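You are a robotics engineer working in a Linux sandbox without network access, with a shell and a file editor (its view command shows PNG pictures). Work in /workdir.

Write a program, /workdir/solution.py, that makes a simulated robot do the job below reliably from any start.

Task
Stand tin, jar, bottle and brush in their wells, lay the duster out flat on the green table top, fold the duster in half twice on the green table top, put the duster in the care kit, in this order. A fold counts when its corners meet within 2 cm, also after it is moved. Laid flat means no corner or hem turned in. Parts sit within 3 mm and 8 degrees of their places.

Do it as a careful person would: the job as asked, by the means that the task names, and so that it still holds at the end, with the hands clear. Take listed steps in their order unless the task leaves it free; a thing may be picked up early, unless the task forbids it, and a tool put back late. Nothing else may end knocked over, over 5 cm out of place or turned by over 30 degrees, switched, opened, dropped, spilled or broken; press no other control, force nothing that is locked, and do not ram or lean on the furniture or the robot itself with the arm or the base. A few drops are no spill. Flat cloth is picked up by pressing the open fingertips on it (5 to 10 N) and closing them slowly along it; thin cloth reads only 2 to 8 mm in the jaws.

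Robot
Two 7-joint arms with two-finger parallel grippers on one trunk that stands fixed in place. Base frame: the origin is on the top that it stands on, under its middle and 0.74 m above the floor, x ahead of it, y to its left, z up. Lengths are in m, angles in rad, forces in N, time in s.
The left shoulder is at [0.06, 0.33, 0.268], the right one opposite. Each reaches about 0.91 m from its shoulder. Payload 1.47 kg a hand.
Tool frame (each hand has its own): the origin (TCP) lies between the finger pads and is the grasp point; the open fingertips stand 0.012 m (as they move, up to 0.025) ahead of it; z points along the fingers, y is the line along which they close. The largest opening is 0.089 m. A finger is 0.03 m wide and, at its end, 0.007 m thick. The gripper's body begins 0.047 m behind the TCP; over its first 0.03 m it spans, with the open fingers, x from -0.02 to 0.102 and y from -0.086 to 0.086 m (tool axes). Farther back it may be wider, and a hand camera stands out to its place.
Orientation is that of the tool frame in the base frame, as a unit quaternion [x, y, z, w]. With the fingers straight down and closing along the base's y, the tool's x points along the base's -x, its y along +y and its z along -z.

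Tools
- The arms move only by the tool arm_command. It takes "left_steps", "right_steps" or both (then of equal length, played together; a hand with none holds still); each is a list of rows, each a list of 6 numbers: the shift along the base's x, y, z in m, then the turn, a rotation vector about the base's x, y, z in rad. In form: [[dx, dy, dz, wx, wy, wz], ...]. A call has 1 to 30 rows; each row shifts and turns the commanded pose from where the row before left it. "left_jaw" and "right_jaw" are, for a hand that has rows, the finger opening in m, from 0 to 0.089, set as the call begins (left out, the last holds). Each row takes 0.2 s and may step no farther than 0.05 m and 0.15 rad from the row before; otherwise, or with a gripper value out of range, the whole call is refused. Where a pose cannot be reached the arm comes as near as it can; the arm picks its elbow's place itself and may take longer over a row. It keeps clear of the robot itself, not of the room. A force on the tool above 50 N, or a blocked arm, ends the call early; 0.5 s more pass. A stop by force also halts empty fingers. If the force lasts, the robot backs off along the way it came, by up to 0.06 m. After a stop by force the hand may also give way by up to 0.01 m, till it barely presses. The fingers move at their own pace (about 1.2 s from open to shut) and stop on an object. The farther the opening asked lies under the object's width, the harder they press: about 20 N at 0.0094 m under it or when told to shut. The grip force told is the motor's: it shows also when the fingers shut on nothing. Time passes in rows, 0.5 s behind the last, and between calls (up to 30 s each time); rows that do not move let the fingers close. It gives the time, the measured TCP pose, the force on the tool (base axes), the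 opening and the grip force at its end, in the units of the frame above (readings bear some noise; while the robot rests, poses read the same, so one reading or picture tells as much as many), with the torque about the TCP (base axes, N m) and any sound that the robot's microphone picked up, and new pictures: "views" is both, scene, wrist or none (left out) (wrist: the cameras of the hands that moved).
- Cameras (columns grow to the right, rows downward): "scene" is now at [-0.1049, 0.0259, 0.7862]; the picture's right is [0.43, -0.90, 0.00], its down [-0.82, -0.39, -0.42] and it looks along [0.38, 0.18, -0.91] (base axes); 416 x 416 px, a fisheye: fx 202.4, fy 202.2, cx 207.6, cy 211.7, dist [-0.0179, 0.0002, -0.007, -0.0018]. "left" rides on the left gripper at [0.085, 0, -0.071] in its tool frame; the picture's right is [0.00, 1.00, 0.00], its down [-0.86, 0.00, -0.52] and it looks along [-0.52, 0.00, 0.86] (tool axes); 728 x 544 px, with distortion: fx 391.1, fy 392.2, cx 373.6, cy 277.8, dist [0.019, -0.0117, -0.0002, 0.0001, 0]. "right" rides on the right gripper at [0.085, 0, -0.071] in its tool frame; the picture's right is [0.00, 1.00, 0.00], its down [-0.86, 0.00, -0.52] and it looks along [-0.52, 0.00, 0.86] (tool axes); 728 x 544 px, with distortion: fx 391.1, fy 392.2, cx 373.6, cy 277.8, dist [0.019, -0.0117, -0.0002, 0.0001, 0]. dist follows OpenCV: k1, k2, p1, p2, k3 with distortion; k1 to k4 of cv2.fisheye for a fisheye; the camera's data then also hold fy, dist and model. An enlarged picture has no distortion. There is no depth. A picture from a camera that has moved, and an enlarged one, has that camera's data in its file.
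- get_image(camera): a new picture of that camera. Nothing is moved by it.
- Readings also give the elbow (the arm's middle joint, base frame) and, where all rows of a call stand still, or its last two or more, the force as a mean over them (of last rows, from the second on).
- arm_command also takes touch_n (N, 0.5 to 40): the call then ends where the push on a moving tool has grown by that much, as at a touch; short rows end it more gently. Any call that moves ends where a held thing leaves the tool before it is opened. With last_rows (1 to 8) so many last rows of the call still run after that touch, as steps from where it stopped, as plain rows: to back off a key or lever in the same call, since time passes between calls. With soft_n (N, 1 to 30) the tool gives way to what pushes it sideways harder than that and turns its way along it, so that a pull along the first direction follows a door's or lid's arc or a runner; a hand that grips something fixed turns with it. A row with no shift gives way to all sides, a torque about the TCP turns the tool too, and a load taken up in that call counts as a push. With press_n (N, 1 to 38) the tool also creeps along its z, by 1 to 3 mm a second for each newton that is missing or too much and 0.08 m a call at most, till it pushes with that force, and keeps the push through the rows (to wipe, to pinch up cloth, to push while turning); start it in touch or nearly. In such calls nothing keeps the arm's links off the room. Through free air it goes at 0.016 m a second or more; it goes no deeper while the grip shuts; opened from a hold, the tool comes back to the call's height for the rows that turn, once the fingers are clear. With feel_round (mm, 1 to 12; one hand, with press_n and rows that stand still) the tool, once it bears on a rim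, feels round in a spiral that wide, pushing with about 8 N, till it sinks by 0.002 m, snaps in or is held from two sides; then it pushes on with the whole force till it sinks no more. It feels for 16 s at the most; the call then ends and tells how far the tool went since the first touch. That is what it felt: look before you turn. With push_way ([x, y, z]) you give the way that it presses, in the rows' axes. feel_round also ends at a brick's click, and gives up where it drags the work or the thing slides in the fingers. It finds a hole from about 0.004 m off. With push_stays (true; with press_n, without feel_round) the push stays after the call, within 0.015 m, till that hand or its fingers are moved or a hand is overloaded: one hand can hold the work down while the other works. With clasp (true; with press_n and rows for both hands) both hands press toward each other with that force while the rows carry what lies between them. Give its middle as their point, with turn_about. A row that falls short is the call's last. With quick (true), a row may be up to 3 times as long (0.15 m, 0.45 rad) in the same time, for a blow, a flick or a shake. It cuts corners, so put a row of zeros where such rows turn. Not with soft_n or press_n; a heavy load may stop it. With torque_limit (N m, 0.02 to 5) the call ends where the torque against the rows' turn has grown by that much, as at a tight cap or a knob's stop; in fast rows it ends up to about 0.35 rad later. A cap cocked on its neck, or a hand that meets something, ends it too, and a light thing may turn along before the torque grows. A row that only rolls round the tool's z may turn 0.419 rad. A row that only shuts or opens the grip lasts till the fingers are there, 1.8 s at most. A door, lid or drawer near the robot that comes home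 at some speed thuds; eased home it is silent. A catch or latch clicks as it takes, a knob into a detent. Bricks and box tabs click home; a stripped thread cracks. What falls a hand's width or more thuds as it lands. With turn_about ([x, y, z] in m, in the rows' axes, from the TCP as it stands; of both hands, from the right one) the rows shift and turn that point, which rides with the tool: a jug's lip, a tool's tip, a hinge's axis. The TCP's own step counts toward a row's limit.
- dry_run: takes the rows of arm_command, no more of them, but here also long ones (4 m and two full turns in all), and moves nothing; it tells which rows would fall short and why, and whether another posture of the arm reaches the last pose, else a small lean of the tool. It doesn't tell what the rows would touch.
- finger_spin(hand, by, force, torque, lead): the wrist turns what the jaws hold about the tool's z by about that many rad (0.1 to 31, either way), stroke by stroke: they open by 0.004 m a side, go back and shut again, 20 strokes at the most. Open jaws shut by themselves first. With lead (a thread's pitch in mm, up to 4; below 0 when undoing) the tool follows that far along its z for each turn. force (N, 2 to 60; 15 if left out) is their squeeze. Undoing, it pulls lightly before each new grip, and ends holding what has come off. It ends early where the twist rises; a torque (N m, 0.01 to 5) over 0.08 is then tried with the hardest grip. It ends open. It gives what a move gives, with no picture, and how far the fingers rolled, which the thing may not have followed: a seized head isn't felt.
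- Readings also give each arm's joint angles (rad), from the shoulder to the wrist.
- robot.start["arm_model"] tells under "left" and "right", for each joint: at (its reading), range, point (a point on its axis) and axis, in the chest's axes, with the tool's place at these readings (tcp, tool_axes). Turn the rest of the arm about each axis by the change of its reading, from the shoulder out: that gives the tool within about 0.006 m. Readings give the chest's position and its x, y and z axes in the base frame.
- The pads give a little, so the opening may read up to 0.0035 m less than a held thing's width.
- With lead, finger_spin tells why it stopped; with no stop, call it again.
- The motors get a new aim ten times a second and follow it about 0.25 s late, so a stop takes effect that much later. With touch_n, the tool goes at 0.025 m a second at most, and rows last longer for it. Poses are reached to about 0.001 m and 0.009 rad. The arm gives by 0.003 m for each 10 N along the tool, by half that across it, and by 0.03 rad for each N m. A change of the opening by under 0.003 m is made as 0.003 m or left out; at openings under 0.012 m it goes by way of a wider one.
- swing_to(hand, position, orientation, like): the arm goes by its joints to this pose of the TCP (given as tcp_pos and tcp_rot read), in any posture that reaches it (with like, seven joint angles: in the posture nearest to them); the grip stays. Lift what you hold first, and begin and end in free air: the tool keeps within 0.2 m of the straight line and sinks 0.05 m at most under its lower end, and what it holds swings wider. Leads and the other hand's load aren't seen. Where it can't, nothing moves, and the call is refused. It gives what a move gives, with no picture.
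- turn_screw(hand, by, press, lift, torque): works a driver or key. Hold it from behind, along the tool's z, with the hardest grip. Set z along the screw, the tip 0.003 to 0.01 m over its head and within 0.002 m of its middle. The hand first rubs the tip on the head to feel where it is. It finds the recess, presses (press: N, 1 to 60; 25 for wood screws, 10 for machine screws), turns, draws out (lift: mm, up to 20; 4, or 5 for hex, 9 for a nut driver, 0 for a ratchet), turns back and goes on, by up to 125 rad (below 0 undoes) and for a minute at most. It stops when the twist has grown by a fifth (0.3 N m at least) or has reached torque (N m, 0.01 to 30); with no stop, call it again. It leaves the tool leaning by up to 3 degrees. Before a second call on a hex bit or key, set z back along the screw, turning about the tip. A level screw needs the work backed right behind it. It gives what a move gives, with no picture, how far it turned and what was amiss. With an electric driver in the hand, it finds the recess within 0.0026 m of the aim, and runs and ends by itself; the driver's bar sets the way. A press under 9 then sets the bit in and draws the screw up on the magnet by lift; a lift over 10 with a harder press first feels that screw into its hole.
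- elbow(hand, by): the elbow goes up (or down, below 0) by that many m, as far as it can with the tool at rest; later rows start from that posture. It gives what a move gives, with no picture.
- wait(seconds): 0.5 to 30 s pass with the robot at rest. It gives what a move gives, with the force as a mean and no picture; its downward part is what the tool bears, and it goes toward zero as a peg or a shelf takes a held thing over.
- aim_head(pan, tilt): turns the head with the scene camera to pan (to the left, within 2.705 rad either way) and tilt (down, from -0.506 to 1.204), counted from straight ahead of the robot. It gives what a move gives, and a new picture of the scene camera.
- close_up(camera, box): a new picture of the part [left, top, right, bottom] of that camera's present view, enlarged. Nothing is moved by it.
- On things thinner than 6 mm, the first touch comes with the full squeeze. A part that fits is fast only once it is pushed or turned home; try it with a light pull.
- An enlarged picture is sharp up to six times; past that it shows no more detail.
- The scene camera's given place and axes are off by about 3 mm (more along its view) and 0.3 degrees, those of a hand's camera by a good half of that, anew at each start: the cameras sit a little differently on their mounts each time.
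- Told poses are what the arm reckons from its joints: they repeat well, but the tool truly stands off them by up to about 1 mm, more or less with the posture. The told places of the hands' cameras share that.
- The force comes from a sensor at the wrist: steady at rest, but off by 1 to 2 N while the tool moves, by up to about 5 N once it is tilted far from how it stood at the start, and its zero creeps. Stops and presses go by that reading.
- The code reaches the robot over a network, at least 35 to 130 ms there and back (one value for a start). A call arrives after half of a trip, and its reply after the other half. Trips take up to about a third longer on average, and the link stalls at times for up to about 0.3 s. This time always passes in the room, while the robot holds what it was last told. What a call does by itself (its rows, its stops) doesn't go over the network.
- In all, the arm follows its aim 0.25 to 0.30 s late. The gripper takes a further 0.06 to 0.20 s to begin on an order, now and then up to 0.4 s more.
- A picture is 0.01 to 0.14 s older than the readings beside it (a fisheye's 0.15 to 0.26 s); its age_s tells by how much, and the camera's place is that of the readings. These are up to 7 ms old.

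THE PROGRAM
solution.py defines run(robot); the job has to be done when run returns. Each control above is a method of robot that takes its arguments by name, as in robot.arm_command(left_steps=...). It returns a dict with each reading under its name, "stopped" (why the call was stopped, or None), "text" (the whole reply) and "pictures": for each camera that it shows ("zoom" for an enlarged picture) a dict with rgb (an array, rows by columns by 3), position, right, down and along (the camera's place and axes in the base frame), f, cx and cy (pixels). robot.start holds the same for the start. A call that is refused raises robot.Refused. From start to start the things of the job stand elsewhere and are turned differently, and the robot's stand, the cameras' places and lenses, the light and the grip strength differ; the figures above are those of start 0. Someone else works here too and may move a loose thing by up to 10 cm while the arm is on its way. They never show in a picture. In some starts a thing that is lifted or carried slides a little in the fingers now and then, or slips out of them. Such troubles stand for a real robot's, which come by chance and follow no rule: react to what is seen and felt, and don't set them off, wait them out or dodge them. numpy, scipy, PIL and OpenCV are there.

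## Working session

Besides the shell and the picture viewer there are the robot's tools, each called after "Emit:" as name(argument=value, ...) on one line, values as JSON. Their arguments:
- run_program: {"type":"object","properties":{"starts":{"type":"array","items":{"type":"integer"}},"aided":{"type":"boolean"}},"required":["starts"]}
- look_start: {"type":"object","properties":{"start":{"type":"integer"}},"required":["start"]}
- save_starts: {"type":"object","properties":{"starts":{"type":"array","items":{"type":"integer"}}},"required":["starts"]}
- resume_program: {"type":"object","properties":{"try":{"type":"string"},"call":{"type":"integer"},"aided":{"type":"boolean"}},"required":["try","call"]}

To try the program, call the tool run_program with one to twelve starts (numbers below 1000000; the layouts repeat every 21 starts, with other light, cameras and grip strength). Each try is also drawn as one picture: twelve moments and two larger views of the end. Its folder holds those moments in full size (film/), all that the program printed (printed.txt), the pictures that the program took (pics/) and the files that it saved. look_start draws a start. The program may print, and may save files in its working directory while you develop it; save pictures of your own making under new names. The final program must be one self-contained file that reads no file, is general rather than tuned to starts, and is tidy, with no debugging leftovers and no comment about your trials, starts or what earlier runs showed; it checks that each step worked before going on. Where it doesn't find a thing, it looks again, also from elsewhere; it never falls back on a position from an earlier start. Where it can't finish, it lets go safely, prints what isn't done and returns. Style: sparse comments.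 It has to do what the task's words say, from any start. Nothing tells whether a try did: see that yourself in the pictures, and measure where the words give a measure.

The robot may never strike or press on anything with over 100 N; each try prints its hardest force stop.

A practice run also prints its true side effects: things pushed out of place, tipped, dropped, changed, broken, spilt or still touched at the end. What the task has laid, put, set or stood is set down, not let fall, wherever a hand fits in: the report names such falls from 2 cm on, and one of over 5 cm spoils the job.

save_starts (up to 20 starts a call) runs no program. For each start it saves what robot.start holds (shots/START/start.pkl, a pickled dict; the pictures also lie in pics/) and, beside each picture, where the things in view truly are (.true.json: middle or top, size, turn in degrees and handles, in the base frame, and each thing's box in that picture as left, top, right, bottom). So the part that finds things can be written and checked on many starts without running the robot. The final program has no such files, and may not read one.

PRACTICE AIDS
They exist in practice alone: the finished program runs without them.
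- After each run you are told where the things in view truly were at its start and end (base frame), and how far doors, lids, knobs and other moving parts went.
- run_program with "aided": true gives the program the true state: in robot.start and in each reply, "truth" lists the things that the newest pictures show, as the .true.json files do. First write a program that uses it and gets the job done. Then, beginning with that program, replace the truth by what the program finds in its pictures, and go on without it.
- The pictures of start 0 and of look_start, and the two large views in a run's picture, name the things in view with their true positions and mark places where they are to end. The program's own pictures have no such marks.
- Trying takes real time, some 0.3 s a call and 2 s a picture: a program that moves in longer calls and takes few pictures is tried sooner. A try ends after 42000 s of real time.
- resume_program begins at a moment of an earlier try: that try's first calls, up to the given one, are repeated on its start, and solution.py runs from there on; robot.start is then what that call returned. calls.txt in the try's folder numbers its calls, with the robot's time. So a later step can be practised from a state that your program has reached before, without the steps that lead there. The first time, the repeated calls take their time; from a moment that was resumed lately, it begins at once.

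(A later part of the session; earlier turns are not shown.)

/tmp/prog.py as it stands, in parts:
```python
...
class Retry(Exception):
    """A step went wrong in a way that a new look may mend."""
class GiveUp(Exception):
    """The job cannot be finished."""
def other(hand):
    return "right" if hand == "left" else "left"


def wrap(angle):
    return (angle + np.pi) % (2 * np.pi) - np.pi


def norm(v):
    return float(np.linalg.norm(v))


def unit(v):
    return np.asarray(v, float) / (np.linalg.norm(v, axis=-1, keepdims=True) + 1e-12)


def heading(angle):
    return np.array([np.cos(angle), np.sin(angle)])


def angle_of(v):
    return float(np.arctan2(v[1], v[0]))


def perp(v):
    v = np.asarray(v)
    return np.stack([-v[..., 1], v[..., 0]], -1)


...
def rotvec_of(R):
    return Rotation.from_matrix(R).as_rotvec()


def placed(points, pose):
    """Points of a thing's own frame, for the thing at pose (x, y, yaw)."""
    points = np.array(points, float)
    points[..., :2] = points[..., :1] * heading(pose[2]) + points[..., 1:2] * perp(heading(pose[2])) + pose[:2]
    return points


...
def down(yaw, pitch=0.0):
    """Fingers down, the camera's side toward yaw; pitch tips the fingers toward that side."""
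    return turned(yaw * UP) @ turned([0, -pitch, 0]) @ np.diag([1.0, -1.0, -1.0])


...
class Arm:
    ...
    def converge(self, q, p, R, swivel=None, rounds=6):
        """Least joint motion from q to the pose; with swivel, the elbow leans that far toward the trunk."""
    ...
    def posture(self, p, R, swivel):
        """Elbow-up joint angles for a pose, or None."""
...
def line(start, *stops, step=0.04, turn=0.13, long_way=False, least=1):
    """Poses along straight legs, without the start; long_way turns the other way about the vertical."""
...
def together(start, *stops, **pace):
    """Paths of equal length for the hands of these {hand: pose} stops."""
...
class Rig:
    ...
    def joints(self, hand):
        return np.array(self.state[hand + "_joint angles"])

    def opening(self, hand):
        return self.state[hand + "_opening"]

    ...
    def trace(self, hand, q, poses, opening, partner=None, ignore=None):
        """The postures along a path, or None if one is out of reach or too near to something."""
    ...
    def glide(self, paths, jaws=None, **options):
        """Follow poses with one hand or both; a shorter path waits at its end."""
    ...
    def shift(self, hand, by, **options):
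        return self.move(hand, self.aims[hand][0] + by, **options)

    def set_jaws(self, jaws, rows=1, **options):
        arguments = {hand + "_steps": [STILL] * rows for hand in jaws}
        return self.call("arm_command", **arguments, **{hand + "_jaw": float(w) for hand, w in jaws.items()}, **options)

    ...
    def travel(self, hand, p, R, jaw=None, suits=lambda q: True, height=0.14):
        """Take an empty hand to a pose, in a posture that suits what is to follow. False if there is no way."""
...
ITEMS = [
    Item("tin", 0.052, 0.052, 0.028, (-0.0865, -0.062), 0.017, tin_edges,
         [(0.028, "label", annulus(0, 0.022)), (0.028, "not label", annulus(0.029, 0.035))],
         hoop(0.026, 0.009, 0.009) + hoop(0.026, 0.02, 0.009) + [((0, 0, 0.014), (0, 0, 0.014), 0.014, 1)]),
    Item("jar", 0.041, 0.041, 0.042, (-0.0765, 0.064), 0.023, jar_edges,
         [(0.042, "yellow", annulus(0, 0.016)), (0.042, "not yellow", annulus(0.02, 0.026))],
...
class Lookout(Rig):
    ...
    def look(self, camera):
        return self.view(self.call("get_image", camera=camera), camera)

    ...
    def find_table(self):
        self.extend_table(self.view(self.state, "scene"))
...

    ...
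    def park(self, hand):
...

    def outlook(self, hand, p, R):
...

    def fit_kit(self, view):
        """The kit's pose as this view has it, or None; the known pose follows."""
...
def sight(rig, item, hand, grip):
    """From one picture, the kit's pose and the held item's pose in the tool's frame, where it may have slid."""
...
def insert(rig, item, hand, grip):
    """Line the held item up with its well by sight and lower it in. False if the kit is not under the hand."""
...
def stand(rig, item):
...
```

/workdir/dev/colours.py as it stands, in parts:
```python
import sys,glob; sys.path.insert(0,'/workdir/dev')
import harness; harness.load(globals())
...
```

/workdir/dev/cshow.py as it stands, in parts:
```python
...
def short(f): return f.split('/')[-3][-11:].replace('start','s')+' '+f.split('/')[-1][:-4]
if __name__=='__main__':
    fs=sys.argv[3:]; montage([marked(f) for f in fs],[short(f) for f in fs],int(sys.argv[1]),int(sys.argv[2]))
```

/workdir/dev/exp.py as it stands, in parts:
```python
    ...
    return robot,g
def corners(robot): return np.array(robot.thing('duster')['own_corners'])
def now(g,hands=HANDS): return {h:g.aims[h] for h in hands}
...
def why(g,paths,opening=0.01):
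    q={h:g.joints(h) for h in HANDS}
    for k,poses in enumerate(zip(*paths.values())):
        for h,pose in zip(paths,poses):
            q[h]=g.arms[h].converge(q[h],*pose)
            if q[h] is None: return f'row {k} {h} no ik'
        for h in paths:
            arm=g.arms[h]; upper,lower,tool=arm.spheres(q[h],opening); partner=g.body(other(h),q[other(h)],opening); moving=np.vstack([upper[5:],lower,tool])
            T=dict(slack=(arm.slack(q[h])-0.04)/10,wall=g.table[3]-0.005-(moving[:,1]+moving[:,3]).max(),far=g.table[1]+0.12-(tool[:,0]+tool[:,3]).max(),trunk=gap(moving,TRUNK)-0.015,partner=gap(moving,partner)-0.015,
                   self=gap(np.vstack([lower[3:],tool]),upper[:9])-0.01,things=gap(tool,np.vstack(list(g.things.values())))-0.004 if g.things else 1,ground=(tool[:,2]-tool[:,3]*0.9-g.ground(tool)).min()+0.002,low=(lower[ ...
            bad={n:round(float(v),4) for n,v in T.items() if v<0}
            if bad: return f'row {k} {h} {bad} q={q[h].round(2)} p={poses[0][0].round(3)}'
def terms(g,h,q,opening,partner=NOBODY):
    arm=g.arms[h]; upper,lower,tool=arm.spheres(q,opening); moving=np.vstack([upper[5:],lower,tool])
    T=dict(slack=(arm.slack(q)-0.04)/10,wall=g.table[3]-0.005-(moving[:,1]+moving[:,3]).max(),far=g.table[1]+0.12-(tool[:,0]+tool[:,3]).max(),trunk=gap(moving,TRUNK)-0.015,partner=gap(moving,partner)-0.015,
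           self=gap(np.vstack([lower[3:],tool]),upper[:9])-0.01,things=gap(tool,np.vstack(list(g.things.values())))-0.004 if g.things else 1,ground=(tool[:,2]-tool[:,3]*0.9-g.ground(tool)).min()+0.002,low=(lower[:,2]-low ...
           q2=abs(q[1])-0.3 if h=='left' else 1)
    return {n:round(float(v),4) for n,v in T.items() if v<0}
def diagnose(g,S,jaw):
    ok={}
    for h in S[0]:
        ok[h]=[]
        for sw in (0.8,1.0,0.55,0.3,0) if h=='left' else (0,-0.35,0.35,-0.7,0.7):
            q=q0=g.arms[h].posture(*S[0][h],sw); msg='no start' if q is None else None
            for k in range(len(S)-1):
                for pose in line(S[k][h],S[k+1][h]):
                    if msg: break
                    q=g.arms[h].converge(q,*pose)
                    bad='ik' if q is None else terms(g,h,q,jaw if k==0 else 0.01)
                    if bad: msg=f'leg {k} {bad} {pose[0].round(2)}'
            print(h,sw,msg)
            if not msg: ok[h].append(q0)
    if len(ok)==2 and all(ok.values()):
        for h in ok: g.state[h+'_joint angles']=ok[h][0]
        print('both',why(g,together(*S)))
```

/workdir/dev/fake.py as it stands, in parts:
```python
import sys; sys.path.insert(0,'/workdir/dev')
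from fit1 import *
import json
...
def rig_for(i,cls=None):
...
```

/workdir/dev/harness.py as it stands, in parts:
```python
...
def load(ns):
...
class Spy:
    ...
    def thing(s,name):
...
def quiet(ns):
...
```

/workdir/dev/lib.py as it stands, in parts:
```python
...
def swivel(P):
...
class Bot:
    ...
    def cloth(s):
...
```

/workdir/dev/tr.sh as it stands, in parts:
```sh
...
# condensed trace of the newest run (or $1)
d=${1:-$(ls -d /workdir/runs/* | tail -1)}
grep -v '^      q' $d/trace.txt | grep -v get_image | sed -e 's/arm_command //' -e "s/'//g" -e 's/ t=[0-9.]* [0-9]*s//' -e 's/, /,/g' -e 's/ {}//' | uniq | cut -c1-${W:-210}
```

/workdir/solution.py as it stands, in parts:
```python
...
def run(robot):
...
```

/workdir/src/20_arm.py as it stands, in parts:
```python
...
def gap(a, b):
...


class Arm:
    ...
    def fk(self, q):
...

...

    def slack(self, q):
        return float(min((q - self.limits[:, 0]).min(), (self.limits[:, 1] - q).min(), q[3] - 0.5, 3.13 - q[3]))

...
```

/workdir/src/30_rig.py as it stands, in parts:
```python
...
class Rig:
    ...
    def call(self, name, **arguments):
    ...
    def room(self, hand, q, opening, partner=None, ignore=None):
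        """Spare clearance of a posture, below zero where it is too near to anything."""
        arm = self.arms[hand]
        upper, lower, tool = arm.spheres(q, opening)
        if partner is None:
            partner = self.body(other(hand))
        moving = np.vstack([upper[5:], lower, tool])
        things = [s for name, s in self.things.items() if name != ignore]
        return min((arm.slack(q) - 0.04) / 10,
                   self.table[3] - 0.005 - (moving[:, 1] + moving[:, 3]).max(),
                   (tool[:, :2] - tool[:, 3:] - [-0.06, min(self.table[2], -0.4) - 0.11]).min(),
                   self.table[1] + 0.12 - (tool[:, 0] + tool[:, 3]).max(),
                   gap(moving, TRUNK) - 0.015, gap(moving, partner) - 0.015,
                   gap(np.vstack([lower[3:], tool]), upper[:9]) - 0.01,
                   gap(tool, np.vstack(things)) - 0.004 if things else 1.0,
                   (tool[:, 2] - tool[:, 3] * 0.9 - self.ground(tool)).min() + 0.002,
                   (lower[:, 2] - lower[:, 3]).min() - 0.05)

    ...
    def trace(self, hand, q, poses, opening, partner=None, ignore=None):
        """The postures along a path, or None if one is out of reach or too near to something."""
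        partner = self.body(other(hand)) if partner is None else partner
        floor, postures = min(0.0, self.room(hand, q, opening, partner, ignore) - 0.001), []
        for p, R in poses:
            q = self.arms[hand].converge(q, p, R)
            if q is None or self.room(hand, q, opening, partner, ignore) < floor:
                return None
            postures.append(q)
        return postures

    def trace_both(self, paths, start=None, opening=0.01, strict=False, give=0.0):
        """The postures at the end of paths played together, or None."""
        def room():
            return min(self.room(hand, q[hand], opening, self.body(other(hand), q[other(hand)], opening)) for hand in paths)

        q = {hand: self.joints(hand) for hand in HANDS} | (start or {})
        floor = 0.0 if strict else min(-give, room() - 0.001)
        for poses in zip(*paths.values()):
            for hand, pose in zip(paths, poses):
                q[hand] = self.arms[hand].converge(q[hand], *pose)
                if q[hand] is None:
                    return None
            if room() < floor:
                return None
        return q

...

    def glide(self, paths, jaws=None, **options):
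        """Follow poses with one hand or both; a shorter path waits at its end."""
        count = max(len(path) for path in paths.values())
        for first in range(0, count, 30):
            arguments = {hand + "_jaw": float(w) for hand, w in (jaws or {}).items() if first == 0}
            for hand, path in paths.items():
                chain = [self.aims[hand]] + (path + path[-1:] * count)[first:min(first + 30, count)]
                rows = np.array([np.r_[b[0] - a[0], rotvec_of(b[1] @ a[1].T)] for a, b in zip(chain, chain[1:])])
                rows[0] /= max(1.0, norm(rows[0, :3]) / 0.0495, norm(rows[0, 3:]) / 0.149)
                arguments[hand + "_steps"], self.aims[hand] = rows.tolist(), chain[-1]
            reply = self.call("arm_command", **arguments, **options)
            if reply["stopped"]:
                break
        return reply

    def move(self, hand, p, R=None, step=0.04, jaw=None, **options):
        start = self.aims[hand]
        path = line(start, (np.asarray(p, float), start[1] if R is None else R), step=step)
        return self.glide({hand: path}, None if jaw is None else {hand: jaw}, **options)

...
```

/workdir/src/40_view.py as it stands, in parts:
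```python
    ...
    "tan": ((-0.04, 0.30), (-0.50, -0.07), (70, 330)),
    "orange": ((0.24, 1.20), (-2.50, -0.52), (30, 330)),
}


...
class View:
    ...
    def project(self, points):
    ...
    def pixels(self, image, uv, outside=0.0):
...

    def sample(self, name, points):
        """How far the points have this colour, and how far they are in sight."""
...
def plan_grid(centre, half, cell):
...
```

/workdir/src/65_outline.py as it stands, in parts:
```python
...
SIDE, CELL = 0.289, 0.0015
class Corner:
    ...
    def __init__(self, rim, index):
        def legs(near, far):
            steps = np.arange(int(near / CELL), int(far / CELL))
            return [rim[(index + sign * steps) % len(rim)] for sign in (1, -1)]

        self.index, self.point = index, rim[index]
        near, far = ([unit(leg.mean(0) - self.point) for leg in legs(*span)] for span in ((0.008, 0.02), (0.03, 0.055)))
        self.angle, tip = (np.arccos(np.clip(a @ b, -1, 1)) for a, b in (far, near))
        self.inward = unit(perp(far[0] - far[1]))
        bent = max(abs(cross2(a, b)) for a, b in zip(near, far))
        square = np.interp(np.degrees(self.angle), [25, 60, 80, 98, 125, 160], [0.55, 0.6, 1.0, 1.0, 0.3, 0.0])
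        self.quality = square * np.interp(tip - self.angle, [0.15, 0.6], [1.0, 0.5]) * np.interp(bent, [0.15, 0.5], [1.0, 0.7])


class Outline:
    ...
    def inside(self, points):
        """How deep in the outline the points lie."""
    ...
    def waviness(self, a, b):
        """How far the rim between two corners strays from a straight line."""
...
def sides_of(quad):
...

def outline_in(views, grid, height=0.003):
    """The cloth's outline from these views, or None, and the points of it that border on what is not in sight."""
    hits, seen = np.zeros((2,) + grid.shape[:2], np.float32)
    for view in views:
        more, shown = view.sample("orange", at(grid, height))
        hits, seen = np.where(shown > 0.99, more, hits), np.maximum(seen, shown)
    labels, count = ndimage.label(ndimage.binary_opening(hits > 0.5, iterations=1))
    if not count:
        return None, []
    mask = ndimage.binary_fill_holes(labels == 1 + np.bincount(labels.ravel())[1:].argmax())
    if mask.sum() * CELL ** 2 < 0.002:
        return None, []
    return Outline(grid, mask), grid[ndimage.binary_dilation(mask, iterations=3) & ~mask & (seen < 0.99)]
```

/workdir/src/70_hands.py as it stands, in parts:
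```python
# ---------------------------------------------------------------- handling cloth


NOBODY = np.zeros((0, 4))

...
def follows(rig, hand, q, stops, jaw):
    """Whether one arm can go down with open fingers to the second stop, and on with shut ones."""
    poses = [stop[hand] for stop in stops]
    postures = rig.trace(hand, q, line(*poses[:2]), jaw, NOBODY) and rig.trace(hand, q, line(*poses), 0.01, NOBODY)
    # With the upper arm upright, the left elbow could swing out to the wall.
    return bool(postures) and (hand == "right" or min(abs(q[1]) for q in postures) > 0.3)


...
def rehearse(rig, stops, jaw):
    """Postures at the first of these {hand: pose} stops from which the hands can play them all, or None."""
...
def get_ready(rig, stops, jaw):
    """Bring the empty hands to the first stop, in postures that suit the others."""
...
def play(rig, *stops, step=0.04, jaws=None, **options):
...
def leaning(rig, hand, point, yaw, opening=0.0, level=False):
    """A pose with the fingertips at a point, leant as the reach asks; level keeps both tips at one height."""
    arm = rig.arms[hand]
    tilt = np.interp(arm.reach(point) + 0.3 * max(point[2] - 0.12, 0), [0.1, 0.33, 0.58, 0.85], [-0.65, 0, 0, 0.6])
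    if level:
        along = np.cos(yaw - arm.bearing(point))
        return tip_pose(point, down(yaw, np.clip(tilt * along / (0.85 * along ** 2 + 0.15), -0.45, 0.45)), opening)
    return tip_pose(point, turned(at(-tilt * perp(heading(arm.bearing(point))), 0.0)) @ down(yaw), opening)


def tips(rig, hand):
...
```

View /workdir/viz/m.png

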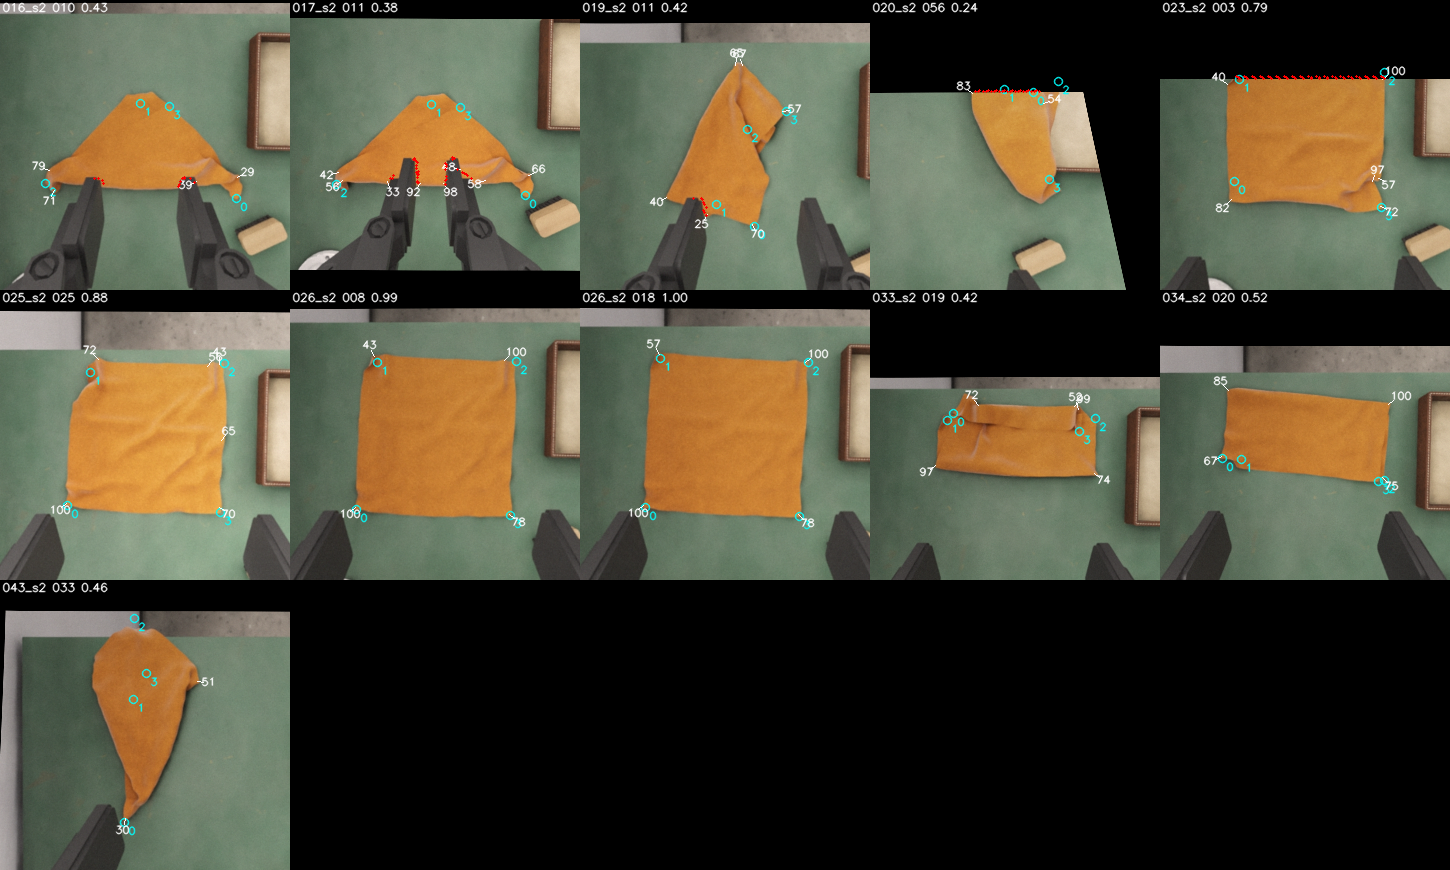

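```bash
cd /workdir && ls runs/041_start2 | head -20; for r in 034 037 041; do echo "=== $r"; f=$(ls runs/${r}_start2/*.py | grep -v prog.py | head -1); [ -n "$f" ] && tail -n +3 $f | cut -c1-230; done
```

```text
calls.txt
film
film.png
pics
printed.txt
prog.py
rec
solution.py
trace.txt
=== 034
def run(robot):
    robot,g=setup(robot); things_from_truth(g,robot); C=corners(robot)[:,:2]; C[1]=C[0]+C[2]-C[3]
    v=unit(C[2]-C[3]); u=perp(v); a=angle_of(v); jaw=0.04
    src={'left':(C[0]+C[1])/2-0.018*u,'right':(C[2]+C[3])/2+0.018*u}
    R={'left':down(a+np.pi/2),'right':down(a-np.pi/2)}
    def stop(t,z,w=0): return {h:tip_pose(at(src[h]+v*t,z),R[h],w) for h in HANDS}
    S=[stop(0,0.05,jaw),stop(0,0.011,jaw),stop(0,0.155),stop(-0.03,0.155),stop(0.01,0.11),stop(0.12,0.008),stop(0.135,0.008),stop(0.165,0.006),stop(0.17,0.08)]
    if not get_ready(g,S,jaw): raise RuntimeError('not ready')
    play(g,S[1]); pinch(g,{h:np.zeros(2) for h in HANDS},5); snap(g,'left')
    play(g,S[2],S[3],step=0.02); snap(g,'left','right')
    play(g,*S[4:7],step=0.02); snap(g,'left','right')
    g.set_jaws({h:0.03 for h in HANDS})
    play(g,*S[7:],step=0.02)
    overhead(g,[0.45,0.15],0.36)
=== 037
def run(robot):
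    robot,g=setup(robot); things_from_truth(g,robot)
    c=np.array([0.4836,0.1508]); u=np.array([0.1037,0.9946]); v=-perp(u); c=c-0.01*v; jaw=0.085; H=['left']
    R={'left':down(angle_of(u)-np.pi/2)}
    def stop(t,z,w=0): return {h:tip_pose(at(c+u*t,z),R[h],w) for h in H}
    S=[stop(0,0.05,jaw),stop(0,0.013,jaw),stop(0,0.135),stop(-0.03,0.135),stop(0.01,0.09),stop(0.10,0.008),stop(0.115,0.008),stop(0.155,0.025),stop(0.16,0.08)]
    if not get_ready(g,S,jaw): raise RuntimeError('not ready')
    play(g,S[1]); pinch(g,{h:np.zeros(2) for h in H},6); snap(g,'left')
    play(g,S[2],S[3],step=0.02); snap(g,'left','right')
    play(g,*S[4:7],step=0.02); snap(g,'left')
    g.set_jaws({h:0.03 for h in H})
    play(g,*S[7:],step=0.02)
    overhead(g,[0.45,0.2],0.3)
=== 041
def run(robot):
    robot,g=setup(robot); things_from_truth(g,robot); g.kit=np.array([0.446,-0.211,np.radians(89)])
    c=np.array([0.4919,0.2287]); u=np.array([0.1479,0.989]); v=-perp(u); spine=0.0738; h='left'
    jaw=0.06; p=c+u*(spine-0.008-jaw/2)-0.01*v; R=down(angle_of(v))
    k=placed(TRAY,g.kit); d=heading(g.kit[2]); K=down(g.kit[2]-np.pi/2); k=k+0.01*perp(d)
    def src(z,w=0): return {h:tip_pose(at(p,z),R,w)}
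    def dst(t,z): return {h:tip_pose(at(k+d*t,z),K)}
    S=[src(0.05,jaw),src(0.016,jaw),src(0.14),dst(-0.05,0.14),dst(-0.05,0.098),dst(-0.01,0.065),dst(0.045,0.018),dst(0.064,0.018)]
    if not get_ready(g,S,jaw): raise RuntimeError('not ready')
    play(g,S[1]); pinch(g,{h:np.zeros(2)},6)
    play(g,S[2],S[3],step=0.03); snap(g,'left')
    play(g,*S[4:],step=0.02); snap(g,'left')
    press(g,[h],3); snap(g,'left')
    g.call('arm_command',left_steps=[[*(-d*0.005),0,0,0,0]]*5+[STILL]*2,left_jaw=0.06,press_n=3,push_way=[0,0,-1]); snap(g,'left')
    g.shift(h,0.12*UP); snap(g,'left')
    overhead(g,k,0.3,'right')
```

```bash
cd /workdir && python3 - <<'E'
import re
p='src/40_view.py'; s=open(p).read()
s=s.replace('''    "orange": ((0.24, 1.20), (-2.50, -0.52), (30, 330)),
''','''    "orange": ((0.24, 1.20), (-2.50, -0.52), (30, 330)),
    "warm": ((0.08, 1.20), (-2.50, 0.00), (30, 330)),
''');open(p,'w').write(s)
p='src/65_outline.py'; s=open(p).read()
s=s.replace("[25, 60, 80, 98, 125, 160], [0.55, 0.6, 1.0, 1.0, 0.3, 0.0])","[25, 60, 80, 98, 125, 160], [0.55, 0.6, 1.0, 1.0, 0.35, 0.1])")
i=s.index('def outline_in')
s=s[:i]+'''def cloth_in(view, points):
    """How far the points show cloth, with the pale sheen on its folds, and how far they are in sight."""
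    (orange, seen), warm = view.sample("orange", points), view.sample("warm", points)[0]
    return np.where(ndimage.binary_dilation(orange > 0.5, iterations=3), warm, orange), seen


def outline_in(views, grid, height=0.003):
    """The cloth's outline from these views, or None, and the points of it that border on what is not in sight."""
    hits, seen = np.zeros((2,) + grid.shape[:2], np.float32)
    for view in views:
        more, shown = cloth_in(view, at(grid, height))
        hits, seen = np.where((shown > 0.99) & (seen <= 0.99), more, hits), np.maximum(seen, shown)
    labels, count = ndimage.label(ndimage.binary_opening(hits > 0.5, iterations=1))
    if not count:
        return None, []
    mask = ndimage.binary_fill_holes(labels == 1 + np.bincount(labels.ravel())[1:].argmax())
    if mask.sum() * CELL ** 2 < 0.002:
        return None, []
    return Outline(grid, mask), grid[ndimage.binary_dilation(mask, iterations=3) & ~mask & (seen < 0.99)]


def view_from_above(rig, spot, height):
    """A picture with the spot in the gap between the fingers."""
    for hand, yaw in itertools.product(HANDS, (0.0, -0.4, 0.4, -0.8)):
        R = down(yaw, 0.42)
        p = at(spot, height) - R @ [0.085, 0, -0.071]
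        if rig.park(other(hand)) and rig.travel(hand, p, R, 0.089):
            return rig.look(hand)
    return rig.outlook("left", *PARKED["left"])


def overlook(rig, height=0.46):
    """The duster's whole outline as it lies now."""
    x0, x1, y0, y1 = rig.table
    grid = plan_grid([(x0 + x1) / 2 + 0.04, (y0 + y1) / 2], [(x1 - x0) / 2 + 0.04, (y1 - y0) / 2], CELL)
    spot = rig.cloth.mean(0) if len(rig.cloth) else np.array([0.35, 0.15])
    views, outline = [], None
    for elsewhere in ([0.35, 0.15], [0.35, -0.15], [0.25, 0.25], [0.45, 0.0]):
        views.append(view_from_above(rig, np.clip(spot, [0.3, -0.25], [0.5, 0.25]), height))
        rig.fit_kit(views[-1])
        outline, cut = outline_in(views, grid)
        if outline and len(cut) < 20:
            break
        spot, height = (np.array(elsewhere), 0.46) if outline is None else ((cut.mean(0) + outline.centre) / 2, height)
    if outline is None:
        raise Retry("the duster is not in sight")
    rig.cloth = outline.points[::40]
    return outline


def check_unmoved(rig, hands, outline):
    """From the waiting hands' cameras, see that the cloth under them still has this outline."""
    for hand in hands:
        grid = plan_grid(tips(rig, hand)[:2], 0.08, CELL)
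        hits, seen = cloth_in(rig.look(hand), at(grid, 0.004))
        known, shown = outline.inside(grid) > 0, seen > 0.99
        if (known & (hits > 0.5) & shown).sum() < 0.7 * ((known | (hits > 0.5)) & shown).sum():
            raise Retry("the duster has moved")


'''
open(p,'w').write(s)
p='src/70_hands.py'; s=open(p).read()
s=s.replace("# ---------------------------------------------------------------- handling cloth\n\n\n","# ---------------------------------------------------------------- handling cloth\n\n")
s+='''

def check_held(rig, hands):
    if min(rig.opening(hand) for hand in hands) < 0.0013:
        raise Retry("the duster is not between the fingers")


def release(rig):
    """Lower what the fingers may hold, open them and lift them clear."""
    shut = [hand for hand in HANDS if rig.opening(hand) < 0.025]
    for hand in (hand for hand in shut if rig.opening(hand) > 0.0013 and tips(rig, hand)[2] > 0.06):
        path = line(rig.aims[hand], (rig.aims[hand][0] - (tips(rig, hand)[2] - 0.045) * UP, rig.aims[hand][1]), step=0.02)
        while path and not rig.trace(hand, rig.joints(hand), path, 0.01):
            path.pop()
        if path:
            rig.glide({hand: path})
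    if shut:
        rig.set_jaws({hand: 0.04 for hand in shut})
    for hand in HANDS:
        if tips(rig, hand)[2] < 0.09:
            rig.shift(hand, (0.1 - tips(rig, hand)[2]) * UP, step=0.03)


'''
open(p,'w').write(s)
E
cat > src/80_flatten.py <<'E'
# ---------------------------------------------------------------- laying the duster flat

SIGN = {"left": 1, "right": -1}


def lane(rig):
    """The middle of the free strip of table beside the kit, and how far apart the hands can be over it."""
    edge = placed(KIT_HALF * np.array([[1, 1], [1, -1], [-1, 1], [-1, -1]]), rig.kit)[:, 1].max()
    middle = max(edge + SIDE / 2 + 0.025, 0.12)
    return middle, max(0.26, 2 * min(middle - edge - 0.03, 0.35 - middle))


def grip_point(corner):
    return corner.point + np.interp(np.degrees(corner.angle), [95, 130], [0.03, 0.02]) * corner.inward


def spread_stops(rig, corners, cameras, jaw):
    """Stops that take two corners up, and a function of the span for those that draw the hanging cloth onto the table."""
    points = {hand: grip_point(corner) for hand, corner in corners.items()}
    across, centre = points["left"] - points["right"], (points["left"] + points["right"]) / 2
    turn, width = wrap(np.pi / 2 - angle_of(across)), norm(across) - 0.015
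    way = np.sign(sum(corner.inward for corner in corners.values()) @ perp(across))
    middle, most = lane(rig)
    end = rig.table[1] - 0.05 - (way < 0) * (SIDE - 0.03)
    tip = {hand: angle_of([way, SIGN[hand]]) for hand in HANDS}
    rest = {hand: wrap(tip[hand] - angle_of(-corners[hand].inward) - turn) for hand in HANDS}

    def stop(share, xy, z, span, opening=0.0):
        back = (1 - share) * turn
        return {hand: leaning(rig, hand, at(xy + SIGN[hand] * span / 2 * heading(np.pi / 2 - back), z),
                              tip[hand] - back - (1 - share) * rest[hand] + cameras[hand], opening, z < 0.04)
                for hand in HANDS}

    def lay(span):
        return [stop(1, np.array([end + way * t, middle]), z, span)
                for t, z in ((-0.29, 0.27), (-0.25, 0.235), (-0.02, 0.008), (0.0, 0.006))]

    hang, slack = np.array([end - way * 0.29, middle]), min(width, 0.22)
    lift = [stop(0, centre, z, norm(across), opening) for z, opening in ((0.06, jaw), (0.02, jaw), (0.035, 0.0))]
    lift += [stop(share, centre + (hang - centre) * share ** 2, z, slack) for share, z in ((0.1, 0.17), (0.55, 0.27), (1, 0.3))]
    return lift, lay, most


def spread(rig, outline, pair, jaw, force):
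    """Hang the cloth from two corners and draw it onto the table. False if the hands cannot get at them."""
    for order, flips in itertools.product((1, -1), ((0, 0), (np.pi, np.pi), (0, np.pi), (np.pi, 0))):
        corners = dict(zip(HANDS, sorted(pair, key=lambda corner: -corner.point[1])[::order]))
        lift, lay, most = spread_stops(rig, corners, dict(zip(HANDS, flips)), jaw)
        if get_ready(rig, lift + lay(min(most, 0.25)), jaw):
            break
    else:
        return False
    check_unmoved(rig, HANDS, outline)
    play(rig, lift[1], step=0.02)
    closing = {hand: perp(corner.inward) for hand, corner in corners.items()}
    pinch(rig, {hand: jaw / 2 * closing[hand] * (closing[hand] @ unit(corners[other(hand)].point - corners[hand].point)) * 1.4
                for hand in HANDS}, force)
    check_held(rig, HANDS)
    play(rig, *lift[2:], step=0.03)
    span = tighten(rig, most)
    play(rig, *lay(span), step=0.03)
    rig.set_jaws({hand: 0.045 for hand in HANDS})
    release(rig)
    return True


def draw_out(rig, outline, corner, jaw, force):
    """Hang the cloth from one corner and draw it onto the table. False if no hand can get at it."""
    point, middle = grip_point(corner), lane(rig)[0]
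    far, near = rig.table[1] - 0.05, rig.table[1] - 0.36
    for hand, flip, way in itertools.product(HANDS, (0.0, np.pi), sorted((1, -1), key=lambda w: w * corner.inward[0])):
        yaw, start, end = angle_of(-corner.inward) + flip, *(near, far)[::way]
        stops = [leaning(rig, hand, at(point, z), yaw, opening, True) for z, opening in ((0.06, jaw), (0.02, jaw), (0.035, 0))]
        stops.append(leaning(rig, hand, at(point, 0.2), yaw))
        stops += [leaning(rig, hand, np.array([x, middle, z]), angle_of([way, 0]) + flip)
                  for x, z in ((start, 0.4), (start, 0.34), (end - 0.02 * way, 0.02), (end, 0.008))]
        stops = [{hand: stop} for stop in stops]
        if get_ready(rig, stops, jaw):
            check_unmoved(rig, [hand], outline)
            play(rig, stops[1], step=0.02)
            pinch(rig, {hand: np.zeros(2)}, force)
            check_held(rig, [hand])
            play(rig, *stops[2:], step=0.03)
            release(rig)
            return True
    return False


def promise(outline, a, b):
    """How likely two corners of the outline are neighbouring corners of the cloth."""
    distance = norm(a.point - b.point)
    fit = np.interp(distance, [0.16, 0.22, SIDE - 0.02, SIDE + 0.01, SIDE + 0.05], [0.0, 0.5, 1.0, 1.0, 0.15])
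    return a.quality * b.quality * fit * np.interp(outline.waviness(a, b), [0.008, 0.03], [1.0, 0.7])


def lies_flat(outline):
    quad = outline.quad()
    return outline.area > 0.955 * SIDE ** 2 and sides_of(quad).min() > SIDE - 0.014


def flatten(rig, chance):
    """Gives the outline of the duster, laid flat."""
    for _ in range(30):
        try:
            outline = overlook(rig)
            if lies_flat(outline):
                return outline
            pairs = [(promise(outline, *pair) * chance.uniform(0.8, 1.0), pair)
                     for pair in itertools.combinations(outline.corners, 2)]
            pairs = [pair for score, pair in sorted(pairs, key=lambda entry: -entry[0]) if score > 0]
            corners = sorted(outline.corners, key=lambda corner: -corner.quality * chance.uniform(0.5, 1.0))
            if not any(spread(rig, outline, pair, 0.05, 5) for pair in pairs[:5]):
                any(draw_out(rig, outline, corner, 0.05, 5) for corner in corners)
        except Retry as trouble:
            print(trouble)
            release(rig)
    raise GiveUp("the duster is not laid flat")


E
cat > dev/watch.py <<'E'
# wraps the cloth steps to log what they saw and chose
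import pickle, os
harness.quiet(globals())
LOG=[]
def _truth(rig):
    try: return rig.robot.thing('duster')
    except Exception: return None
def _wrap():
    G=globals(); o0=G['overlook']
    def overlook(rig,*a,**k):
        o=o0(rig,*a,**k); t=_truth(rig); cam=[c for c in rig.state['pictures']][0]
        LOG.append(dict(pic=f'rec/{rig.robot.n:03d}_{cam}.png',n=rig.robot.n,rim=o.rim,area=o.area,corners=[(c.point,c.inward,c.quality) for c in o.corners],truth=t,marks=[],note=''))
        print(f'look n={rig.robot.n} area {o.area/SIDE**2:.3f} sides',(sides_of(o.quad())*1000).round().astype(int),t and t['lies_open']); save(); return o
    G['overlook']=overlook
    p0=G['pinch']
    def pinch(rig,slides,force,*a,**k):
        if LOG: LOG[-1]['marks']+=[(h,tips(rig,h)[:2]) for h in slides]
        r=p0(rig,slides,force,*a,**k); note(' '.join(f'{h[0]}{rig.opening(h)*1000:.1f}' for h in slides)); return r
    G['pinch']=pinch
    t0=G['tighten']
    def tighten(rig,*a):
        s=t0(rig,*a); note(f'span {s*1000:.0f}'); return s
    G['tighten']=tighten
def note(s):
    if LOG: LOG[-1]['note']+=' '+s; save()
def save(): pickle.dump(LOG,open('log.pkl','wb'))
_wrap()
def start(robot):
    robot=harness.Spy(robot); g=Lookout(robot); return robot,g
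E
cat > dev/lshow.py <<'E'
"""lshow.py cols px run[:from:to]...: the logged looks as plan views"""
import sys,glob; sys.path.insert(0,'/workdir/dev')
from cshow import *
def cell(d,e,px,half=0.24):
    f=d+'/'+e['pic']; p,st,tag=harness.rec(f); v=View(p); rim=e['rim']
    c=(rim.min(0)+rim.max(0))/2; half=max(0.12,(rim.max(0)-rim.min(0)).max()/2+0.045); s=px/(2*half)
    G=plan_grid(c,half,0.5/s)[::-1,::-1]; im=v.pixels(p['rgb'][...,::-1].copy(),v.project(at(G,0.003))); im=cv2.resize(im,(px,px),interpolation=cv2.INTER_AREA)
    im=np.clip((im*v.gain[::-1]-40)*1.25,0,255).astype(np.uint8)
    uv=lambda q:(int(px/2-(q[1]-c[1])*s),int(px/2-(q[0]-c[0])*s))
    t=e['truth']
    if t:
        for i,q in enumerate(t['own_corners']): cv2.circle(im,uv(q),3,(255,255,0),1,cv2.LINE_AA); cv2.putText(im,str(i),(uv(q)[0]+3,uv(q)[1]+10),0,0.3,(255,255,0),1,cv2.LINE_AA)
    for pt,inw,q in e['corners']:
        if q>0.3: cv2.putText(im,f'{min(q*10,9):.0f}',tuple(np.add(uv(pt-0.016*inw),(-3,3)).tolist()),0,0.33,(255,255,255),1,cv2.LINE_AA)
    for h,q in e['marks']: cv2.drawMarker(im,uv(q),(255,0,0) if h=='left' else (0,0,160),cv2.MARKER_CROSS,7,2)
    cv2.putText(im,f"{d.split('start')[-1]}#{e['n']} {e['area']/SIDE**2:.2f}/{t['lies_open'] if t else ''}",(2,10),0,0.35,(255,255,255),1,cv2.LINE_AA)
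    cv2.putText(im,e['note'],(0,px-3),0,0.33,(255,255,255),1,cv2.LINE_AA)
    return im
def sheet(ims,cols,out='viz/m.png'):
    while len(ims)%cols: ims.append(ims[0]*0)
    cv2.imwrite(out,np.vstack([np.hstack(ims[i:i+cols]) for i in range(0,len(ims),cols)]))
if __name__=='__main__':
    ims=[]
    for a in sys.argv[3:]:
        name,*r=a.split(':'); sl=slice(*[int(x) if x else None for x in r]) if r else slice(None)
        for d in sorted(glob.glob('/workdir/runs/'+name+'*' if 'start' not in name else '/workdir/runs/'+name),key=lambda d:int(d.split('start')[-1])):
            if os.path.exists(d+'/log.pkl'): ims+=[cell(d,e,int(sys.argv[2])) for e in pickle.load(open(d+'/log.pkl','rb'))[sl]]
    sheet(ims,int(sys.argv[1]))
E
sed -i 's/^import sys,glob;/import sys,glob,os,pickle;/' dev/lshow.py
cat > /tmp/t1.py <<'E'
import sys,time; sys.path.insert(0,'/workdir/dev')
from fake import *
exec(open('/workdir/dev/exp.py').read())
class C:
    def __init__(s,p,inw): s.point,s.inward,s.angle=np.array(p),unit(np.array(inw,float)),np.pi/2
for i in (2,19,1):
    g=rig_for(i); print(i,lane(g),g.table)
    mid=lane(g)[0]; c=np.array([g.table[1]-0.17,mid]); res=[]
    for rot in (0,0.4,0.8,-0.4):
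        q=[c+0.204*heading(rot+np.pi/4+k*np.pi/2) for k in range(4)]
        for k in range(4):
            pair=[C(q[j%4],c-q[j%4]) for j in (k,k+1)]; t=time.time(); ok=[]
            for n,(order,flips) in enumerate(itertools.product((1, -1), ((0, 0), (np.pi, np.pi), (0, np.pi), (np.pi, 0)))):
                corners = dict(zip(HANDS, sorted(pair, key=lambda corner: -corner.point[1])[::order]))
                lift,lay,most=spread_stops(g,corners,dict(zip(HANDS,flips)),0.05)
                if rehearse(g,lift+lay(0.25),0.05): ok.append(n)
            res.append(f"{rot},{k}:{''.join(map(str,ok))}({time.time()-t:.1f}s)")
    print(' '.join(res))
E
python3 /tmp/t1.py
```

```text
2 (0.12, np.float64(0.2934861620640948)) [-0.085  0.605 -0.45   0.48 ]
0,0:(1.9s) 0,1:0123(1.4s) 0,2:(1.0s) 0,3:0123(1.9s) 0.4,0:(1.7s) 0.4,1:(0.4s) 0.4,2:(0.5s) 0.4,3:0123(1.6s) 0.8,0:0123(1.5s) 0.8,1:(0.3s) 0.8,2:(0.5s) 0.8,3:0123(2.2s) -0.4,0:0123(2.6s) -0.4,1:0123(1.4s) -0.4,2:(0.4s) -0.4,3:(0.5s)
19 (np.float64(0.2167569189679526), np.float64(0.26648616206409476)) [-0.14   0.55  -0.395  0.535]
0,0:(0.8s) 0,1:(0.7s) 0,2:(1.1s) 0,3:02(1.4s) 0.4,0:(0.9s) 0.4,1:(0.5s) 0.4,2:(0.6s) 0.4,3:02(1.3s) 0.8,0:(0.8s) 0.8,1:(0.5s) 0.8,2:(0.6s) 0.8,3:02(1.6s) -0.4,0:(0.7s) -0.4,1:(0.7s) -0.4,2:(0.5s) -0.4,3:(0.5s)
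1 (np.float64(0.13212927158685275), np.float64(0.27899999999999997)) [-0.145  0.545 -0.395  0.53 ]
0,0:(1.1s) 0,1:0123(1.7s) 0,2:46(1.2s) 0,3:0123(1.9s) 0.4,0:(1.5s) 0.4,1:(0.5s) 0.4,2:(0.6s) 0.4,3:0123(1.7s) 0.8,0:0123(1.6s) 0.8,1:(0.5s) 0.8,2:(0.6s) 0.8,3:0123(2.0s) -0.4,0:(1.0s) -0.4,1:0123(1.6s) -0.4,2:(0.5s) -0.4,3:(0.6s)
```

```bash
cd /workdir && cat > /tmp/t2.py <<'E'
exec(open('/tmp/t1.py').read().split('for i in')[0])
def dg(g,S,jaw):
    out=[]; ok={}
    for h in S[0]:
        best=(-1,'no start')
        for sw in (0.8,1.0,0.55,0.3,0) if h=='left' else (0,-0.35,0.35,-0.7,0.7):
            q=q0=g.arms[h].posture(*S[0][h],sw); msg=None; n=0
            if q is None: continue
            for k in range(len(S)-1):
                for pose in line(S[k][h],S[k+1][h]):
                    if msg: break
                    q=g.arms[h].converge(q,*pose); n+=1
                    bad='ik' if q is None else terms(g,h,q,jaw if k==0 else 0.01)
                    if bad: msg=f'sw{sw} leg{k} {bad}'+(f' j{np.minimum(q-g.arms[h].limits[:,0],g.arms[h].limits[:,1]-q).argmin()} q4={q[3]:.2f}' if 'slack' in bad else '')
            if not msg: ok.setdefault(h,q0); best=(999,'ok')
            elif n>best[0]: best=(n,msg)
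        out.append(h[0]+':'+best[1])
    if len(ok)==2:
        for h in ok: g.state[h+'_joint angles']=ok[h]
        out.append(str(why(g,together(*S)))[:50])
    return ' | '.join(out).replace("'",'')
if __name__=='__main__':
  for i,rot,k in ((2,0,0),(2,0,2),(2,0.4,1),(19,0,1)):
    g=rig_for(i); mid=lane(g)[0]; c=np.array([g.table[1]-0.17,mid])
    q=[c+0.204*heading(rot+np.pi/4+k*np.pi/2) for k in range(4)]; pair=[C(q[j%4],c-q[j%4]) for j in (k,k+1)]
    for n,(order,flips) in enumerate(itertools.product((1, -1), ((0, 0), (np.pi, np.pi)))):
        corners = dict(zip(HANDS, sorted(pair, key=lambda corner: -corner.point[1])[::order]))
        lift,lay,most=spread_stops(g,corners,dict(zip(HANDS,flips)),0.05)
        print(i,rot,k,n,grip_point(corners['left']).round(2),dg(g,lift+lay(0.25),0.05))
  print(g.arms['left'].limits.round(2).tolist())
E
python3 /tmp/t2.py
```

```text
2 0 0 0 [0.56 0.24] l:ok | r:ok | row 4 left {partner: -0.005} q=[ 1.26  0.54 -1.2
2 0 0 1 [0.56 0.24] l:ok | r:ok | row 4 left {partner: -0.005} q=[ 1.26  0.54 -1.2
2 0 0 2 [0.31 0.24] l:sw0.8 leg7 {q2: -0.133} | r:ok
2 0 0 3 [0.31 0.24] l:sw0.8 leg7 {q2: -0.1329} | r:ok
2 0 2 0 [ 0.31 -0.  ] l:sw0.8 leg4 {slack: -0.0108} j6 q4=2.02 | r:ok
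2 0 2 1 [ 0.31 -0.  ] l:sw0.8 leg4 {q2: -0.0543} | r:ok
2 0 2 2 [ 0.56 -0.  ] l:ok | r:ok | row 0 left {partner: -0.0167} q=[ 1.38  0.98 -1.
2 0 2 3 [ 0.56 -0.  ] l:sw1.0 leg3 {slack: -0.005} j6 q4=1.90 | r:ok
2 0.4 1 0 [0.27 0.19] l:sw1.0 leg4 {q2: -0.0447} | r:sw0 leg0 {ground: -0.0076}
2 0.4 1 1 [0.27 0.19] l:sw1.0 leg4 {q2: -0.0442} | r:sw0 leg0 {ground: -0.0076}
2 0.4 1 2 [ 0.37 -0.04] l:sw0.8 leg0 {ground: -0.0076} | r:sw-0.7 leg4 {slack: -0.0006} j6 q4=2.01
2 0.4 1 3 [ 0.37 -0.04] l:sw0.8 leg0 {ground: -0.0076} | r:ok
19 0 1 0 [0.26 0.34] l:sw0.3 leg4 {q2: -0.0932} | r:ok
19 0 1 1 [0.26 0.34] l:sw0.3 leg4 {q2: -0.0935} | r:ok
19 0 1 2 [0.26 0.09] l:sw0.55 leg3 {slack: -0.0089} j6 q4=2.54 | r:ok
19 0 1 3 [0.26 0.09] l:sw1.0 leg4 {wall: -0.007} | r:sw0.7 leg3 {slack: -0.0017} j6 q4=1.44
[[-3.05, 3.05], [-2.02, 2.06], [-3.05, 3.05], [-0.05, 3.16], [-3.05, 3.05], [-1.66, 3.11], [-3.05, 3.05]]
```

```bash
cd /workdir && python3 - <<'E'
p='src/20_arm.py'; s=open(p).read()
s=s.replace('''    def slack(self, q):''','''    def swivel(self, q):
        P = self.fk(q)[2]
        ahead = unit(P[5] - P[1])
        aside = unit(np.cross(UP, ahead))
        return self.side * np.arctan2((P[1] - P[3]) @ aside, (P[3] - P[1]) @ np.cross(ahead, aside))

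    def tucked(self, q):
        """With the upper arm near upright, the left elbow could swing out to the wall: a posture farther in, or None."""
        if self.side > 0 and abs(q[1]) < 0.4 and self.swivel(q) > 0.15:
            return self.converge(q, *self.fk(q)[:2], self.swivel(q) + 0.3, 20)

    def advance(self, q, p, R):
        tucked = self.tucked(q)
        return self.converge(q if tucked is None else tucked, p, R)

    def slack(self, q):''')
open(p,'w').write(s)
p='src/30_rig.py'; s=open(p).read()
s=s.replace("            q = self.arms[hand].converge(q, p, R)\n","            q = self.arms[hand].advance(q, p, R)\n")
s=s.replace("self.arms[hand].converge(q[hand], *pose)","self.arms[hand].advance(q[hand], *pose)")
s=s.replace("gap(moving, partner) - 0.015","gap(moving, partner) - 0.005")
i=s.index('    def glide'); j=s.index('    def move(')
s=s[:i]+'''    def rows_ahead(self, path):
        """Tuck the left elbow in if need be; gives how many poses of its path it can follow before it needs that again."""
        arm, q = self.arms["left"], self.joints("left")
        tucked = arm.tucked(q)
        if tucked is not None and self.room("left", tucked, self.opening("left")) > -0.01:
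            self.call("elbow", hand="left", by=float(arm.fk(tucked)[2][3, 2] - arm.fk(q)[2][3, 2]))
            q = self.joints("left")
        for count, pose in enumerate(path, 1):
            q = arm.converge(q, *pose)
            if q is None or arm.tucked(q) is not None:
                return count
        return len(path)

    def glide(self, paths, jaws=None, **options):
        """Follow poses with one hand or both; the paths are of equal length."""
        while True:
            count = self.rows_ahead(paths["left"][:30]) if "left" in paths else 30
            arguments = {hand + "_jaw": float(w) for hand, w in (jaws or {}).items()}
            for hand, path in paths.items():
                chain = [self.aims[hand]] + path[:count]
                rows = np.array([np.r_[b[0] - a[0], rotvec_of(b[1] @ a[1].T)] for a, b in zip(chain, chain[1:])])
                rows[0] /= max(1.0, norm(rows[0, :3]) / 0.0495, norm(rows[0, 3:]) / 0.149)
                arguments[hand + "_steps"], self.aims[hand] = rows.tolist(), chain[-1]
            reply = self.call("arm_command", **arguments, **options)
            paths, jaws = {hand: path[count:] for hand, path in paths.items()}, None
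            if reply["stopped"] or not all(paths.values()):
                return reply

'''+s[j:]
open(p,'w').write(s)
p='src/70_hands.py'; s=open(p).read()
s=s.replace('''    # With the upper arm upright, the left elbow could swing out to the wall.
''','').replace("for q in postures) > 0.3)","for q in postures) > 0.25)")
open(p,'w').write(s)
E
sed -i 's/g.arms\[h\].converge(/g.arms[h].advance(/g; s/partner)-0.015/partner)-0.005/g; s/abs(q\[1\])-0.3 /abs(q[1])-0.25 /' dev/exp.py /tmp/t2.py; python3 /tmp/t1.py | sed 's/([0-9.]*s)//g'; python3 /tmp/t2.py | cut -c1-150
```

```text
2 (0.12, np.float64(0.2934861620640948)) [-0.085  0.605 -0.45   0.48 ]
0,0:4567 0,1:0123 0,2:1346 0,3:0123 0.4,0:4567 0.4,1: 0.4,2: 0.4,3:0123 0.8,0:0123 0.8,1: 0.8,2: 0.8,3:0123 -0.4,0:0123 -0.4,1:0123 -0.4,2: -0.4,3:
19 (np.float64(0.2167569189679526), np.float64(0.26648616206409476)) [-0.14   0.55  -0.395  0.535]
0,0: 0,1: 0,2: 0,3:02 0.4,0: 0.4,1: 0.4,2: 0.4,3:02 0.8,0: 0.8,1: 0.8,2: 0.8,3:0123 -0.4,0: -0.4,1: -0.4,2: -0.4,3:
1 (np.float64(0.13212927158685275), np.float64(0.27899999999999997)) [-0.145  0.545 -0.395  0.53 ]
0,0:4567 0,1:0123 0,2:146 0,3:0123 0.4,0: 0.4,1: 0.4,2: 0.4,3:0123 0.8,0:0123 0.8,1: 0.8,2: 0.8,3:0123 -0.4,0:0123 -0.4,1:0123 -0.4,2: -0.4,3:
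2 0 0 0 [0.56 0.24] l:ok | r:ok | row 5 left {partner: -0.0032} q=[ 1.33  0.49 -1.
2 0 0 1 [0.56 0.24] l:ok | r:ok | row 5 left {partner: -0.0032} q=[ 1.33  0.49 -1.
2 0 0 2 [0.31 0.24] l:ok | r:ok | None
2 0 0 3 [0.31 0.24] l:ok | r:ok | None
2 0 2 0 [ 0.31 -0.  ] l:sw0.8 leg4 {slack: -0.0108} j6 q4=2.02 | r:ok
2 0 2 1 [ 0.31 -0.  ] l:ok | r:ok | None
2 0 2 2 [ 0.56 -0.  ] l:ok | r:ok | row 0 left {partner: -0.0067} q=[ 1.38  0.98 -1.
2 0 2 3 [ 0.56 -0.  ] l:sw1.0 leg3 {slack: -0.005} j6 q4=1.90 | r:ok
2 0.4 1 0 [0.27 0.19] l:ok | r:sw0 leg0 {ground: -0.0076}
2 0.4 1 1 [0.27 0.19] l:ok | r:sw0 leg0 {ground: -0.0076}
2 0.4 1 2 [ 0.37 -0.04] l:sw0.8 leg0 {ground: -0.0076} | r:sw-0.7 leg4 {slack: -0.0006} j6 q4=2.01
2 0.4 1 3 [ 0.37 -0.04] l:sw0.8 leg0 {ground: -0.0076} | r:ok
19 0 1 0 [0.26 0.34] l:sw0.3 leg7 {self: -0.0042} | r:ok
19 0 1 1 [0.26 0.34] l:sw0.3 leg7 {self: -0.0042} | r:ok
19 0 1 2 [0.26 0.09] l:sw0.55 leg3 {slack: -0.0089} j6 q4=2.54 | r:ok
19 0 1 3 [0.26 0.09] l:sw1.0 leg4 {wall: -0.007} | r:sw0.7 leg3 {slack: -0.0017} j6 q4=1.44
[[-3.05, 3.05], [-2.02, 2.06], [-3.05, 3.05], [-0.05, 3.16], [-3.05, 3.05], [-1.66, 3.11], [-3.05, 3.05]]
```

```bash
cd /workdir && sed -i 's/\[0.1, 0.33, 0.58, 0.85\], \[-0.65, 0, 0, 0.6\]/[0.14, 0.33, 0.58, 0.85], [-0.65, 0, 0, 0.6]/; s/+ 0.15), -0.45, 0.45))/+ 0.15), -0.55, 0.55))/' src/70_hands.py && sed -i 's/for _ in range(30):/for _ in range(7):/' src/80_flatten.py && cat > solution.py <<'E'
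import sys; sys.path.insert(0,'/workdir/dev')
import harness; harness.load(globals()); exec(open('/workdir/dev/watch.py').read())
def run(robot):
    robot,g=start(robot); g.find_table()
    try:
        for item in ITEMS: stand(g,item)
        print('items done n=',robot.n); robot.tag='cloth'
        flatten(g,np.random.default_rng(0)); print('FLAT n=',robot.n)
    except GiveUp as e: print('GIVEUP',e)
E
```

```text
(no output)
```

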